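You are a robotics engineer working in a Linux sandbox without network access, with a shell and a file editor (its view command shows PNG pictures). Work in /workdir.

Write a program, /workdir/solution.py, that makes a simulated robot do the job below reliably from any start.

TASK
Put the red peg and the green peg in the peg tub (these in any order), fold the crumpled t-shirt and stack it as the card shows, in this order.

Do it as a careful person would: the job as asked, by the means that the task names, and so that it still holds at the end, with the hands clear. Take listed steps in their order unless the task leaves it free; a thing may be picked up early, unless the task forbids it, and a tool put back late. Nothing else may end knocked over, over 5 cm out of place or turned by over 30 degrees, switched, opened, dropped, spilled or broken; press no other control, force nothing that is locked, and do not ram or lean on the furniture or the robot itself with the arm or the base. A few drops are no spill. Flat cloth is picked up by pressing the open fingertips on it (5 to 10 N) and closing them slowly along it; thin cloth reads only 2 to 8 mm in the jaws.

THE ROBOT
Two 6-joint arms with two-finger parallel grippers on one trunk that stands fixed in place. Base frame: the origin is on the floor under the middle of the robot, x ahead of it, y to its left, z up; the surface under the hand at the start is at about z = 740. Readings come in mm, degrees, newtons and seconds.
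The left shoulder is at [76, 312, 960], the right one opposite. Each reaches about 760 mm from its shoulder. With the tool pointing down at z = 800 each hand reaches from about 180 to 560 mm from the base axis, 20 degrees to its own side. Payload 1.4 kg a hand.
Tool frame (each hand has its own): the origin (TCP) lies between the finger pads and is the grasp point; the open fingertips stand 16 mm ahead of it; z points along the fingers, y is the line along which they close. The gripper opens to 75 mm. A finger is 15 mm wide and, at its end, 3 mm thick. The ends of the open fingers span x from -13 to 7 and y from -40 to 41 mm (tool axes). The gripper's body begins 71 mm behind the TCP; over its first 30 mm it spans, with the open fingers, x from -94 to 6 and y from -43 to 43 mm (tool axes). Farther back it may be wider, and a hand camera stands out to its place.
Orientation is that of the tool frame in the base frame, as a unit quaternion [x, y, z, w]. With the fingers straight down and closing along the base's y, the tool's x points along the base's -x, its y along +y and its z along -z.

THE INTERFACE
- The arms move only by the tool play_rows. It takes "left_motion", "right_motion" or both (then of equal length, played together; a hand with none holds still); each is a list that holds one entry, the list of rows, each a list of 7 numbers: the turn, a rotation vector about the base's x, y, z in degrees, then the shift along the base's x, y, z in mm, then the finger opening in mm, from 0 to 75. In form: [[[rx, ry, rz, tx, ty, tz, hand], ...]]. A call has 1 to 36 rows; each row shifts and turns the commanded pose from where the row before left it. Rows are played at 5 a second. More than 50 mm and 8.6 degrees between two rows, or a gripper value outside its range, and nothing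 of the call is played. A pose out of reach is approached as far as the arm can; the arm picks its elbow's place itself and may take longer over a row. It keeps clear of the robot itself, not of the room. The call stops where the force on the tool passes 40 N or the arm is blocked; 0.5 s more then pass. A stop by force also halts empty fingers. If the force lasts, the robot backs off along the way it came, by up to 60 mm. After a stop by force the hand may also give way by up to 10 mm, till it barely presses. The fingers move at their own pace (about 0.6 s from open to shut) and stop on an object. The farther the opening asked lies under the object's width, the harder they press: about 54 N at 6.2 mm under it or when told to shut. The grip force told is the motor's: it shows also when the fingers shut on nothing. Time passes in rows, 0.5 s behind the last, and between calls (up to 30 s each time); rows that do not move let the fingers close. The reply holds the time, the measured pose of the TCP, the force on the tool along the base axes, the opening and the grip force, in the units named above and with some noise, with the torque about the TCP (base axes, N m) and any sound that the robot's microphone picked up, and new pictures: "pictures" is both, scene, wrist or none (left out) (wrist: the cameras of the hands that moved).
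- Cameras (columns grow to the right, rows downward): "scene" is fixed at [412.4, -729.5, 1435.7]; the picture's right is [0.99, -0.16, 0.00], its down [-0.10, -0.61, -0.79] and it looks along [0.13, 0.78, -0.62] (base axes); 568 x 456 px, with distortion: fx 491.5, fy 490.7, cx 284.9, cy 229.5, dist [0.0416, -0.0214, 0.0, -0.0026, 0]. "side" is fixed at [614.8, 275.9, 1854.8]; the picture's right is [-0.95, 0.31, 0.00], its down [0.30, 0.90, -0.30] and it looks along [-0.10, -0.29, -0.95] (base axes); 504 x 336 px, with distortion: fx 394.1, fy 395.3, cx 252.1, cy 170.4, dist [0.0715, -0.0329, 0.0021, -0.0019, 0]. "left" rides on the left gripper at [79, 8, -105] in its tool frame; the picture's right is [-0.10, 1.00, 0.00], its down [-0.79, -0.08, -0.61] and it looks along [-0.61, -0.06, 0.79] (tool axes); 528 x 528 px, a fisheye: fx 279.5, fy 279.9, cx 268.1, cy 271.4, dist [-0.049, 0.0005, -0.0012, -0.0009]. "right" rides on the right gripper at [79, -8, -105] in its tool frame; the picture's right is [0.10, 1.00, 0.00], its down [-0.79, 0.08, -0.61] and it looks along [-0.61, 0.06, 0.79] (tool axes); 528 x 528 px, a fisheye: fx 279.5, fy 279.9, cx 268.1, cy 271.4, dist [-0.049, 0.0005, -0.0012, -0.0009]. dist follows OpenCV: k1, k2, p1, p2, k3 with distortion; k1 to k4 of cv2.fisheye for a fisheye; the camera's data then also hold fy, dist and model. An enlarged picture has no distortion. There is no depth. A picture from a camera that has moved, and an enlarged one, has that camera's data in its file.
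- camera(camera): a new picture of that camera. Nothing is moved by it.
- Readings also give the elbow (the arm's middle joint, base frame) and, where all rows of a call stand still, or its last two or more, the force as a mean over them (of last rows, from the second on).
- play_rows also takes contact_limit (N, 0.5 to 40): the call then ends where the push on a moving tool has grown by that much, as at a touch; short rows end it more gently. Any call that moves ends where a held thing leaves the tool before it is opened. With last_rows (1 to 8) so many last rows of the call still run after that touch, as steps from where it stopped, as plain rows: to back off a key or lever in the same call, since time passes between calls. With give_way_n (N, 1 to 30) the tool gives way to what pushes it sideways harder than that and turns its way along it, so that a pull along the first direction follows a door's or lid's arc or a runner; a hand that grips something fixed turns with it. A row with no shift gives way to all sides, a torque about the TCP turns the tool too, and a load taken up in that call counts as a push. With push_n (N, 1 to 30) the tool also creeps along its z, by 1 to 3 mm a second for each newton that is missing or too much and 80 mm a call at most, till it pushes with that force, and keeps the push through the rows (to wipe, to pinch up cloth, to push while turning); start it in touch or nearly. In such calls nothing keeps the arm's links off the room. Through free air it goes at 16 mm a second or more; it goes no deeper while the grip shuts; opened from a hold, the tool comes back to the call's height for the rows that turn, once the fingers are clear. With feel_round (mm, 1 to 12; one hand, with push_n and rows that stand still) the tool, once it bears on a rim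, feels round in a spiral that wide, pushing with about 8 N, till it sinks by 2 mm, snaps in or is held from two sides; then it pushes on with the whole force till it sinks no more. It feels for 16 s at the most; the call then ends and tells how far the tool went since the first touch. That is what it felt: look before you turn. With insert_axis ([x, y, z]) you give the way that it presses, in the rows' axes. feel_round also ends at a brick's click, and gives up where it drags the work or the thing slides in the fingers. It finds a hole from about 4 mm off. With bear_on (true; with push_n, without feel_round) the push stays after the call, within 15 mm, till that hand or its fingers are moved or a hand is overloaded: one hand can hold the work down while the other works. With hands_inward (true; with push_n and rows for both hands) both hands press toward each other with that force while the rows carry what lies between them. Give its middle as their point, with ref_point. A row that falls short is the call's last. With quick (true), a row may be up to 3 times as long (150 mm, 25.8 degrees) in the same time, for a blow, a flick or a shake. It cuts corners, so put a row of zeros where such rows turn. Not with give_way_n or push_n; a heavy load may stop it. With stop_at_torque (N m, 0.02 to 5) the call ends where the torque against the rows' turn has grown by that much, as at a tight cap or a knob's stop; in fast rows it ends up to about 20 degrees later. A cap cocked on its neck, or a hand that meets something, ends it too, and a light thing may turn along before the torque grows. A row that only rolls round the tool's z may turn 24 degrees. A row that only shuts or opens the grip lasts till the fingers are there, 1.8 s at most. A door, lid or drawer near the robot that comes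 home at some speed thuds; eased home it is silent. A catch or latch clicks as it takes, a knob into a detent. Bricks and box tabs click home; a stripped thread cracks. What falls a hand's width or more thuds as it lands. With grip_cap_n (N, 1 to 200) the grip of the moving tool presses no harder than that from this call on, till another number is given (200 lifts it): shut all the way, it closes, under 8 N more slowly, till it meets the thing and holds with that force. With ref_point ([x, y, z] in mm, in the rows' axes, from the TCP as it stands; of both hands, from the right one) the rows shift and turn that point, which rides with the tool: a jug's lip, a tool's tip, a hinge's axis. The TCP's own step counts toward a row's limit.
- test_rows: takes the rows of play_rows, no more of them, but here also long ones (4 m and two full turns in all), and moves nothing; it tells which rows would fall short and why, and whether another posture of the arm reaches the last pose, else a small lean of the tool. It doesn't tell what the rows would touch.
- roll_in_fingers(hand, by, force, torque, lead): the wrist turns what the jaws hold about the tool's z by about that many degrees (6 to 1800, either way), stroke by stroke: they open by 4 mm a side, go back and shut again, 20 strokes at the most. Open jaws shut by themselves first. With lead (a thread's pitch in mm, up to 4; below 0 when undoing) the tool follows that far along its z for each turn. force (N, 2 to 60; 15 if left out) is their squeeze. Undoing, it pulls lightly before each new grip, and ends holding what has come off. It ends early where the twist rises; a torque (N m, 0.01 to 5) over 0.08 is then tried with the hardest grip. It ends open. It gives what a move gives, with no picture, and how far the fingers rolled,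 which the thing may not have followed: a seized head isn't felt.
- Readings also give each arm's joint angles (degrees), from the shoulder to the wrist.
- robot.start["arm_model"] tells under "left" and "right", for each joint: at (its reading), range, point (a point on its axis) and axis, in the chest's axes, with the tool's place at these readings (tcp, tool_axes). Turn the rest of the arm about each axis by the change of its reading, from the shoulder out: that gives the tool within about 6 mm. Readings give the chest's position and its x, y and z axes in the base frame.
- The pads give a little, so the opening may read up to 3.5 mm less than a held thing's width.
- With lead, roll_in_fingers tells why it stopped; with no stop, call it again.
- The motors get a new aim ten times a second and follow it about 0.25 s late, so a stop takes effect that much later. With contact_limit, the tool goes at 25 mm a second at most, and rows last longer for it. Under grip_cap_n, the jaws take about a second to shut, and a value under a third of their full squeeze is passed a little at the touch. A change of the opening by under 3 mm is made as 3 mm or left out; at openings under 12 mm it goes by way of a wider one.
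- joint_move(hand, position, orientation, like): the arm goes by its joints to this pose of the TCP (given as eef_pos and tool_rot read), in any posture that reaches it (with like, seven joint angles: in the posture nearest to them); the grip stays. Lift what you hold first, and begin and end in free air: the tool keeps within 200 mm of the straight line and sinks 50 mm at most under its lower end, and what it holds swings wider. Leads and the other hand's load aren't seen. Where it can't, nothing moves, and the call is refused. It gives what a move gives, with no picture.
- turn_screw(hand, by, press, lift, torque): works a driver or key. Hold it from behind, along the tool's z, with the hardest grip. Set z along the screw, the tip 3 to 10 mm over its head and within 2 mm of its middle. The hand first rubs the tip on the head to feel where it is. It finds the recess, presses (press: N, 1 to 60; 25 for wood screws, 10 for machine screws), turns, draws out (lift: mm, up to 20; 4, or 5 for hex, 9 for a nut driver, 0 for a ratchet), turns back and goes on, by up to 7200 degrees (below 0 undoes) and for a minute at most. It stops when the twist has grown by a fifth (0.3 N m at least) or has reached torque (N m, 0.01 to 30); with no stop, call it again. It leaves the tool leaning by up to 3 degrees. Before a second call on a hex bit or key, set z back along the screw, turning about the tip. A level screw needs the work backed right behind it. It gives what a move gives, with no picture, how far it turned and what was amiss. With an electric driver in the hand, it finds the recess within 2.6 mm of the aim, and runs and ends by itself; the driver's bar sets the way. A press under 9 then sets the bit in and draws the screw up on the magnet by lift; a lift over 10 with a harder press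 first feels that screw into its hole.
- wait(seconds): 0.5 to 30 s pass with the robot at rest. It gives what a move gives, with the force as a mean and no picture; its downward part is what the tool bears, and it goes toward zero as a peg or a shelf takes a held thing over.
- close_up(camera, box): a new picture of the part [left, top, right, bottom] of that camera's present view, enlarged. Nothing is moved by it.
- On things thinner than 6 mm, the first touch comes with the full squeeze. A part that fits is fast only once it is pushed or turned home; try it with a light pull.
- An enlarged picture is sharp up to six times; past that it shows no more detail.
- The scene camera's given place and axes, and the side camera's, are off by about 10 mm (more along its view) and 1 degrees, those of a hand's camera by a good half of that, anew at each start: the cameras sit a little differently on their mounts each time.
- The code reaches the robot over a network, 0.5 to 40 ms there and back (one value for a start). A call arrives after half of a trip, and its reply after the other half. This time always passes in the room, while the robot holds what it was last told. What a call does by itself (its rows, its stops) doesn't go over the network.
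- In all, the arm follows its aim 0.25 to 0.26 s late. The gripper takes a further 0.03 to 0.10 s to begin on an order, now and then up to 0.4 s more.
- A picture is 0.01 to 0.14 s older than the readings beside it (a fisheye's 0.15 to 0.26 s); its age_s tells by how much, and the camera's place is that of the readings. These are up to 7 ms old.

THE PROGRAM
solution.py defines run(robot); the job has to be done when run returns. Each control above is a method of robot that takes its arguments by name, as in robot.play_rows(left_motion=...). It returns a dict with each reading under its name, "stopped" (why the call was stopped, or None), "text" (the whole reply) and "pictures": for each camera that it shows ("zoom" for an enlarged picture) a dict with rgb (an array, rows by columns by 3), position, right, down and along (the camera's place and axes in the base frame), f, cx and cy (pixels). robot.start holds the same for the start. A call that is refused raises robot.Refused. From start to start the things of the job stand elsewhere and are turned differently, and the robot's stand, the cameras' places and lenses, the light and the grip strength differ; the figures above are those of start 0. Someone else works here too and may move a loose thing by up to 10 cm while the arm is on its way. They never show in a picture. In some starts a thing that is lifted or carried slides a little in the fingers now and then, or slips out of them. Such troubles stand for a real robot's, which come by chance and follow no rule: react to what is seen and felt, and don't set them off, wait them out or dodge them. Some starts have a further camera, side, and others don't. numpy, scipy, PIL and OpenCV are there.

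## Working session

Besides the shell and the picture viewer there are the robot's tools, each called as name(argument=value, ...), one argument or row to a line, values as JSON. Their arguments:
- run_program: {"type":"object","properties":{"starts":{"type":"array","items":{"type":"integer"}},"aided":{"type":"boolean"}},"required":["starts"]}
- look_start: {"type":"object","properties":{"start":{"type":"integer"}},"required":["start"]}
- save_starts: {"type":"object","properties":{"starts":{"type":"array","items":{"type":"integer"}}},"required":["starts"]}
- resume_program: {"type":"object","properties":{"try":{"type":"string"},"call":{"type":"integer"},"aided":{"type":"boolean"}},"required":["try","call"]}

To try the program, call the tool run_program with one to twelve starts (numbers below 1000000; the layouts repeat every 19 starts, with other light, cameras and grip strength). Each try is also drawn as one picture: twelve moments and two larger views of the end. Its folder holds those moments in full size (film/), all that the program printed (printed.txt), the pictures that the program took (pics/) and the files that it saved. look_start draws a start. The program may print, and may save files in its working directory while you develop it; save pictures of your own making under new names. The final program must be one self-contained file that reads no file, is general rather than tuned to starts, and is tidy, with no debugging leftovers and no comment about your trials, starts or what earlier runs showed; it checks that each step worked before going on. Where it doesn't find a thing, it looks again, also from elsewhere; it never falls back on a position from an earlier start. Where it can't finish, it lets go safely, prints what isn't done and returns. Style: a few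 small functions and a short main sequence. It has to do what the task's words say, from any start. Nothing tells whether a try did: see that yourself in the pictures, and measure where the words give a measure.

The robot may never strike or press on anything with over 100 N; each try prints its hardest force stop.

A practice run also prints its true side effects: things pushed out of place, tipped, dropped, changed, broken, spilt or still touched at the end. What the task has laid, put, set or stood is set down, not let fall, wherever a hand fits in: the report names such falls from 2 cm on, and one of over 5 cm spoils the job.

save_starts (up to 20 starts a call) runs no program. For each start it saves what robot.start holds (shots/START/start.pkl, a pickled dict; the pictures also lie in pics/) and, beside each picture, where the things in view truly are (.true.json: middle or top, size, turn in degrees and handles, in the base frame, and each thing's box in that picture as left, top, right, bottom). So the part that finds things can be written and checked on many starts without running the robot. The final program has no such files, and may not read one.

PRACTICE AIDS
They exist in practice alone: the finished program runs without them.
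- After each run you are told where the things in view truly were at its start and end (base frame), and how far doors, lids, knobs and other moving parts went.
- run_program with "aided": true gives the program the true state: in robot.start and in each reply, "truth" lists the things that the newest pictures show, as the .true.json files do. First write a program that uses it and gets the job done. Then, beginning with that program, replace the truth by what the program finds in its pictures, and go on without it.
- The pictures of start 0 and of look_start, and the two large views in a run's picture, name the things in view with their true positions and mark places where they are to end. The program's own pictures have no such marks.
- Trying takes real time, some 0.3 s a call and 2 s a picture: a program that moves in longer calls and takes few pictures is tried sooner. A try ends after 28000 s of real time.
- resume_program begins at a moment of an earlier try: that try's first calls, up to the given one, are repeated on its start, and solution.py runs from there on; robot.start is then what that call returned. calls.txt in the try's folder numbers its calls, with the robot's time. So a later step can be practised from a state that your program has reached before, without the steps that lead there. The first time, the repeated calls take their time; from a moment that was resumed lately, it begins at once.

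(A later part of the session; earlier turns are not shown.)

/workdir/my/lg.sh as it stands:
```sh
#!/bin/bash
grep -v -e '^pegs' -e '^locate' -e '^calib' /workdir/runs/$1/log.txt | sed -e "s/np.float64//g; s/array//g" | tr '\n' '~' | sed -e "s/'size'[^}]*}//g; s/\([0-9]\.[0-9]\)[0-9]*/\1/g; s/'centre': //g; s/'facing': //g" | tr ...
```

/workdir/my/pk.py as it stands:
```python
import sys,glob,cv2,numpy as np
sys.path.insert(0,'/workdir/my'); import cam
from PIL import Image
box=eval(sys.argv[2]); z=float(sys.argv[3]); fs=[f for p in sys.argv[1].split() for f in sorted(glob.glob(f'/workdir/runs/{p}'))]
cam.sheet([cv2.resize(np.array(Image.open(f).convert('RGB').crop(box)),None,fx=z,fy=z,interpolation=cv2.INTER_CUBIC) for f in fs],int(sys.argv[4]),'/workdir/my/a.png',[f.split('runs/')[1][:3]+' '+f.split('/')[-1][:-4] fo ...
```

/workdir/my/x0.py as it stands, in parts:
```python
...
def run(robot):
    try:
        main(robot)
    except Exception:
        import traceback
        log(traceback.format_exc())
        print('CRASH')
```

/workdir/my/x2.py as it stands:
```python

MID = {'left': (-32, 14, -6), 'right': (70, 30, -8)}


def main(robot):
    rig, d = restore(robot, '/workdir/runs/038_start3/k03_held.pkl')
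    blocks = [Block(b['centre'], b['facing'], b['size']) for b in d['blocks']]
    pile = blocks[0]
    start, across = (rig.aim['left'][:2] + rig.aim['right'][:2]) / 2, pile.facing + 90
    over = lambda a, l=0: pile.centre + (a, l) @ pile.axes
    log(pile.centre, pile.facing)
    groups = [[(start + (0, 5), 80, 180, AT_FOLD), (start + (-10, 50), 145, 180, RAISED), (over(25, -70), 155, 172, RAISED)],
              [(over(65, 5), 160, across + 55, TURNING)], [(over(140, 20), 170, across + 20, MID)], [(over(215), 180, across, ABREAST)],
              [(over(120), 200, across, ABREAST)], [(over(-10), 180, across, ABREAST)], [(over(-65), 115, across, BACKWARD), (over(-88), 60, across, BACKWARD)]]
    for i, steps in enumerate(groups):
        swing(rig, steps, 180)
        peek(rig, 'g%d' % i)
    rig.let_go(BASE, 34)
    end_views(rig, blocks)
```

resume_program(
  try="038_start3",
  call=152,
  aided=true,
)

```text
start 3: the program ran to its end; ended at 246 s after 21 calls; force stops 0; side effects: none; picture: runs/039_start3/film.png
truly, at the start (base frame, mm): red peg middle [661.0, 269.0, 747.0], turned 1.0 degrees; peg tub top [607.0, 151.0, 744.0], turned -76.0 degrees; green peg middle [460.0, -35.0, 747.0], turned -133.0 degrees; yellow t-shirt middle [430.0, -224.0, 768.0], its own corners (two of the hem, then the upper outer ends) [[395.0, -268.0, 741.0], [365.0, -157.0, 742.0], [359.0, -162.0, 742.0], [469.0, -259.0, 741.0]], the middle of its top edge [497.0, -191.0, 745.0], 19% lying open; folded yellow t-shirt middle [336.0, 130.0, 771.0], turned -87.0 degrees; folded yellow t-shirt middle [349.0, 125.0, 750.0], turned -89.0 degrees
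truly, at the end (base frame, mm): red peg middle [602.0, 165.0, 751.0], turned -53.0 degrees; peg tub top [607.0, 150.0, 744.0], turned -76.0 degrees; green peg middle [611.0, 142.0, 766.0], turned 123.0 degrees; yellow t-shirt middle [326.0, 130.0, 795.0], its own corners (two of the hem, then the upper outer ends) [[405.0, 189.0, 801.0], [431.0, 75.0, 789.0], [349.0, 135.0, 786.0], [340.0, 114.0, 796.0]], the middle of its top edge [436.0, 137.0, 789.0], 30% lying open; folded yellow t-shirt middle [336.0, 130.0, 771.0], turned -87.0 degrees; folded yellow t-shirt middle [349.0, 125.0, 750.0], turned -89.0 degrees; peg tub middle [607.0, 150.0, 762.0], turned -76.0 degrees
```

```bash
cd /workdir; my/lg.sh 039_start3 260 | grep -vE '^locate|^can' | tail -32;  python3 my/pk.py '039_start3/p*.png' '(60,60,420,330)' 1.3 4
```

```text
[332.8 128.7] 4.5
  [228.8|118] l [279  75 891] e[ 4  1 -4  0  0  1] F[ 4 -1 -3] w2.4 f54 r [448  49 898] e[-2  1  3  0  0  0] F[-11  -7  -2] w1.2 f54
## g0 t=228.8 top 894.0 [[323, -43, 751], [373, -62, 742], [356, 16, 789], [378, 45, 794], [356, -37, 745]] H-H 54 S-S 36
  [230.9|135] l [324 181 899] e[ 1 -2 -1  0  0  1] F[-1 -1  0] w2.4 f54 r [468  94 899] e[-2 -1 -1  0  0  0] F[9 7 2] w1.2 f54
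## g1 t=230.9 top 903.0 [[284, 25, 787], [360, -5, 744], [358, 77, 814], [390, 96, 806], [335, 22, 758]] H-H 92 S-S 38
  [232.7|149] l [433 234 909] e[-2 -3 -1  0  0  0] F[-7  0 -2] w2.4 f54 r [502  84 910] e[-4  1  0  0  0  1] F[-4 -3 -2] w1.2 f54
## g2 t=232.7 top 913.0 [[322, 133, 788], [356, 48, 785], [410, 132, 814], [448, 130, 809], [353, 90, 783]] H-H 91 S-S 38
  [234.0|160] l [536 228 919] e[-4  0  0  0  0  1] F[-11   2  -3] w2.4 f54 r [552  68 921] e[-2  4  1  0  0  1] F[1 1 0] w1.2 f54
## g3 t=234.0 top 923.0 [[430, 180, 788], [432, 90, 790], [504, 148, 809], [537, 134, 811], [443, 131, 784]] H-H 90 S-S 35
  [235.3|171] l [443 220 939] e[-3  1 -1  0  1  0] F[ 7 -1  2] w2.4 f54 r [460  60 936] e[ 2  2 -4  0  0  0] F[-4 -4 -2] w1.2 f54
## g4 t=235.3 top 941.0 [[430, 179, 787], [439, 90, 791], [459, 148, 805], [478, 129, 829], [446, 134, 783]] H-H 89 S-S 36
  [236.8|183] l [313 208 916] e[-2 -1 -3  0  0  0] F[ 5 -2  2] w2.4 f54 r [326  49 916] e[-3  1 -4  0  0  1] F[3 4 1] w1.2 f54
## g5 t=236.8 top 919.0 [[420, 190, 791], [434, 76, 787], [352, 136, 794], [350, 117, 808], [443, 130, 786]] H-H 114 S-S 23
  [239.2|201] l [243 202 802] e[ 4  0  2  0 -1  0] F[3 0 0] w2.4 f54 r [255  42 803] e[ 3  0  3  0 -1  0] F[1 0 0] w1.2 f54
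## g6 t=239.2 top 820.0 [[405, 189, 802], [431, 75, 790], [349, 135, 786], [339, 114, 797], [433, 137, 789]] H-H 117 S-S 25
  [241.1|216] l [239 202 907] e[ 1  1 -3  0  0  0] F[ 0  0 -2] w34.4 f0 r [248  39 908] e[-3 -3 -2  0  0  0] F[ 4  3 -1] w34.4 f0
  [242.9|217] l [234 295 957] e[ 0  0 -3  0  0  0] F[-2  0 -2] w75.2 f0 r [ 278 -452  954] e[-2 -2 -6  0 -1  0] F[-4  4 -4] w75.2 f0
## end t=242.9 top 820.0 [[405, 189, 801], [431, 75, 789], [349, 135, 786], [340, 114, 796], [436, 137, 789]] H-H 117 S-S 24
  [244.2|220] l [ 419  137 1042] e[11 -2  2  0 -1  0] F[-6  3 -6] w75.2 f0
## 9 end t=245.2 open 0.3 top 820.0 [[405, 189, 801], [431, 75, 789], [349, 135, 786], [340, 114, 796], [436, 137, 789]]
[{'name': 'yellow t-shirt', [326.0, 130.0, 795.0], 'corners': [[404.0, 230.0, 794.0], [221.0, 218.0, 796.0], [249.0, 23.0, 800.0], [457.0, 58.0, 797.0]], 'top_z': 820.0, 'own_corners': [[405.0, 189.0, 801.0], [431.0, 75.0, 789.0], [349.0, 135.0, 786.0], [340.0
```

View /workdir/my/a.png

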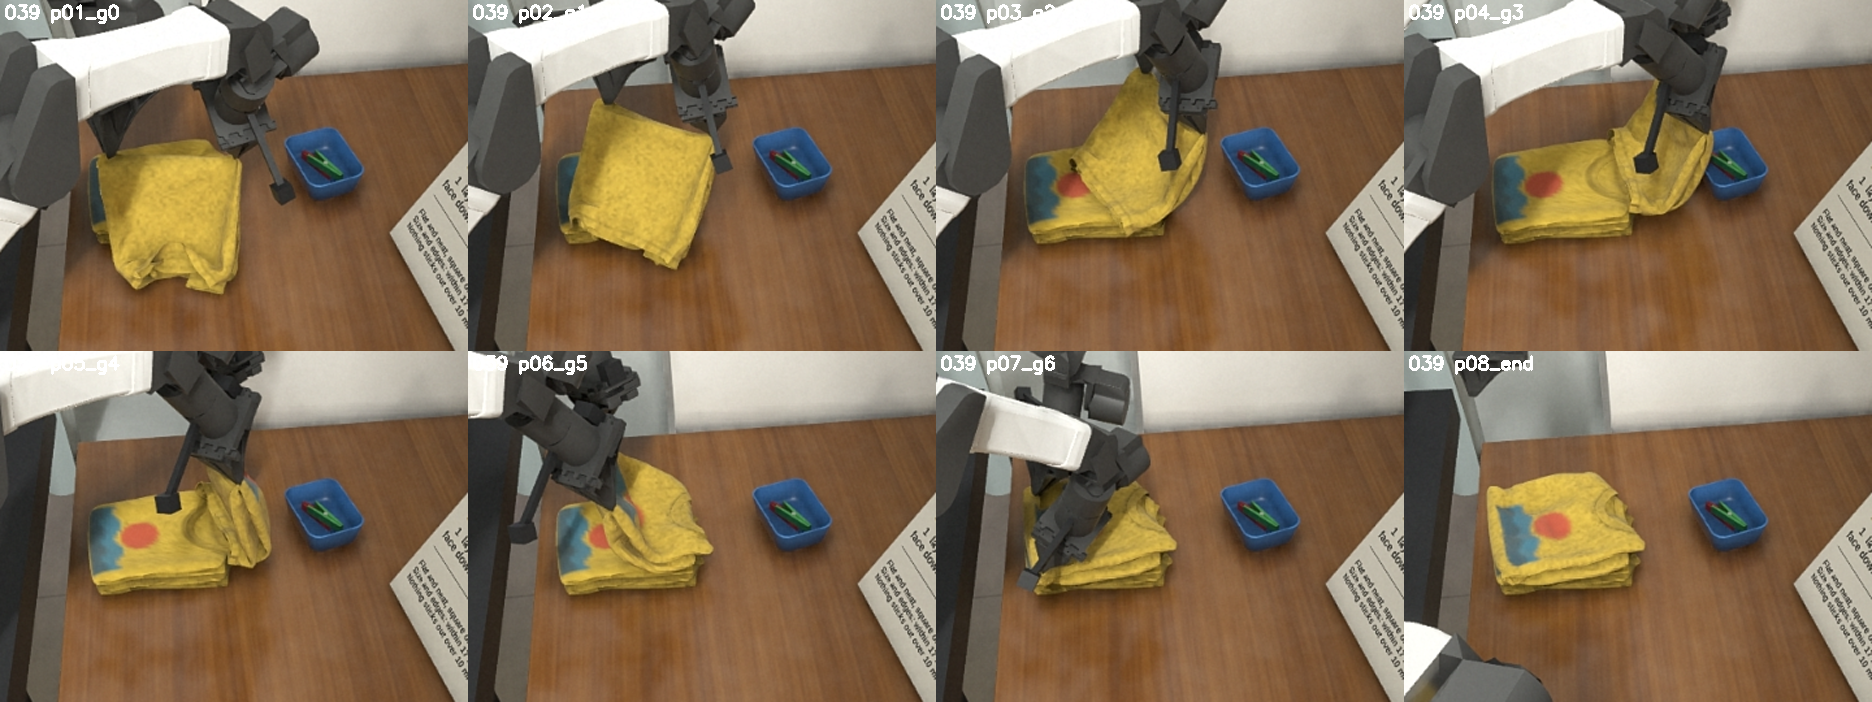

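```bash
cd /workdir; tail -1 runs/039_start3/log.txt; H=58 G="(190,-20),(490,280)" python3 my/show.py 0.5 1 'runs/039_start3/k*_end.pkl'; ls runs/039_start3/film; python3 - <<'E'
from PIL import Image
import glob
a=Image.open('/workdir/my/a.png'); b=Image.open('/workdir/runs/039_start3/p08_end.png').crop((110,130,290,270)).resize((771,600),Image.BICUBIC)
c=Image.new('RGB',(a.width+b.width,600)); c.paste(a,(0,0)); c.paste(b,(a.width,0)); c.save('/workdir/my/a.png')
E
```

```text
[{'name': 'yellow t-shirt', 'centre': [326.0, 130.0, 795.0], 'corners': [[404.0, 230.0, 794.0], [221.0, 218.0, 796.0], [249.0, 23.0, 800.0], [457.0, 58.0, 797.0]], 'top_z': 820.0, 'own_corners': [[405.0, 189.0, 801.0], [431.0, 75.0, 789.0], [349.0, 135.0, 786.0], [340.0, 114.0, 796.0]], 'lies_open': 0.3, 'neck': [436.0, 137.0, 789.0]}]
00_198s.png
01_208s.png
02_219s.png
03_229s.png
04_231s.png
05_233s.png
06_234s.png
07_235s.png
08_237s.png
09_243s.png
10_246s.png
11_246s.png
```

View /workdir/my/a.png

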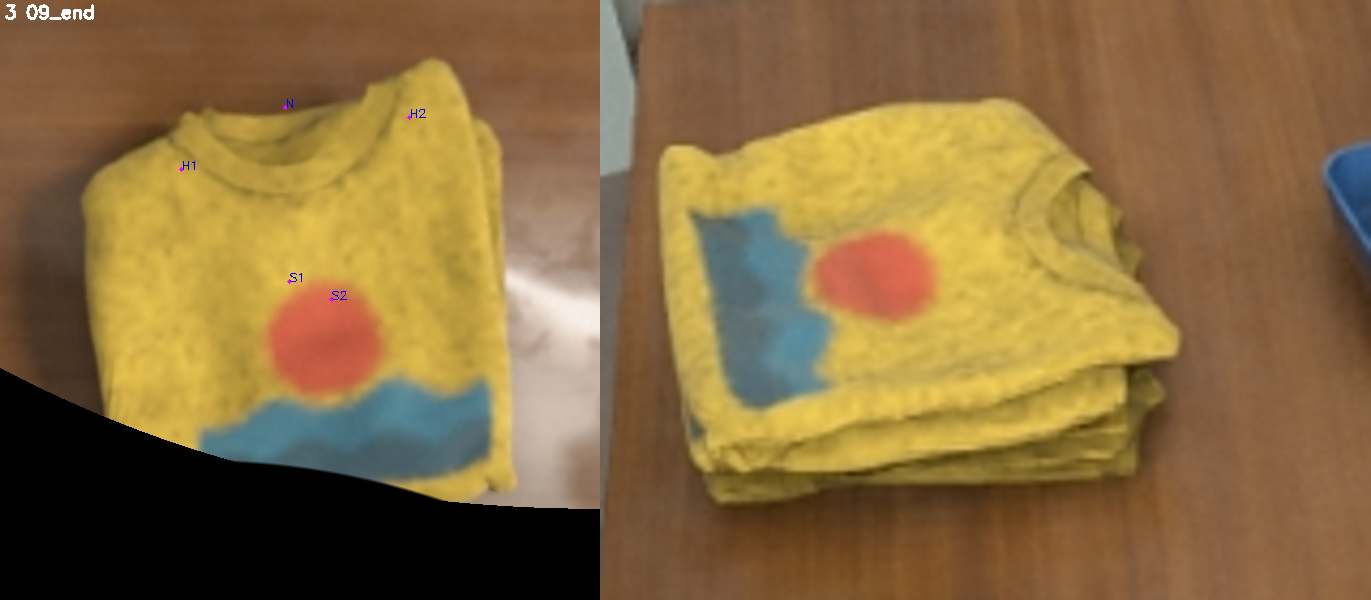

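```bash
cd /workdir; for r in 036 037; do for s in 0 1 2 3 4 6 7 8 11 12 15 17; do echo -n "$r $s: "; my/lg.sh ${r}_start$s 250 | awk '/^fit diagonal/{f=1;o=""} f&&/^stretch/{o=o" "$2"/"$3} f&&/^turn/{o=o" -> "$0; g=1} g&&/^fit/{sub(/turn.*\] /,"",o); printf "%s %s | ", o, $2; f=0;g=0}'; echo; done; done | cut -c1-200; python3 - <<'E'
import glob,subprocess,os
fs=['037_start0/k04','037_start0/k05','037_start2/k04','037_start2/k05','037_start6/k04','037_start6/k05','037_start6/k08','037_start6/k09','037_start15/k06','037_start15/k07','037_start7/k11','037_start7/k12']
subprocess.run(['python3','my/show.py','1.5','4',*['runs/'+f+'*' for f in fs]],env={**os.environ,'H':'5','G':'(190,-700),(640,-50)'})
E
```

```text
036 0:  367/2 392/5 417/19 -> 386 0 0 238 flat | 
036 1:  346/-1 371/4 396/13 -> 379 0 25 238 flat | 
036 2:  370/4 395/7 420/16 -> 395 12 0 238 flat | 
036 3:  372/4 397/5 422/11 -> 410 12 25 238 flat | 
036 4: 
036 6:  351/4 376/4 401/8 426/19 -> 394 12 0 238 flat | 
036 7:  314/3 339/5 364/4 389/6 414/17 -> 387 12 25 238 flat | 
036 8:  347/2 372/3 397/7 422/16 -> 397 0 0 238 flat | 
036 11:  360/4 385/7 410/9 -> 401 12 25 238 flat | 
036 12:  375/3 400/7 425/18 -> 394 0 0 238 flat | 
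036 15:  384/4 409/3 434/12 -> 419 12 25 238 flat | 
036 17:  382/3 407/4 432/15 -> 410 0 25 238 flat | 
037 0:  296/2 321/3 346/8 371/19 -> 338 False flat | 
037 1:  357/4 382/7 407/20 -> 371 True flat | 
037 2:  275/3 300/3 325/2 350/4 375/5 400/15 -> 378 False flat | 
037 3:  343/8 368/15 -> 346 True flat | 
037 4:  354/5 379/4 404/11 -> 390 True flat | 
037 6:  353/2 378/5 403/11 -> 391 False flat | 
037 7:  329/4 354/7 379/7 404/12 -> 390 True flat | 
037 8:  375/3 400/6 425/14 -> 405 True flat | 
037 11:  333/2 358/5 383/11 -> 371 False flat | 
037 12:  339/5 364/8 389/12 -> 374 True flat | 
037 15:  327/3 352/6 377/7 402/13 -> 385 True flat | 
037 17:  343/2 368/2 393/3 418/13 -> 400 False flat | 
```

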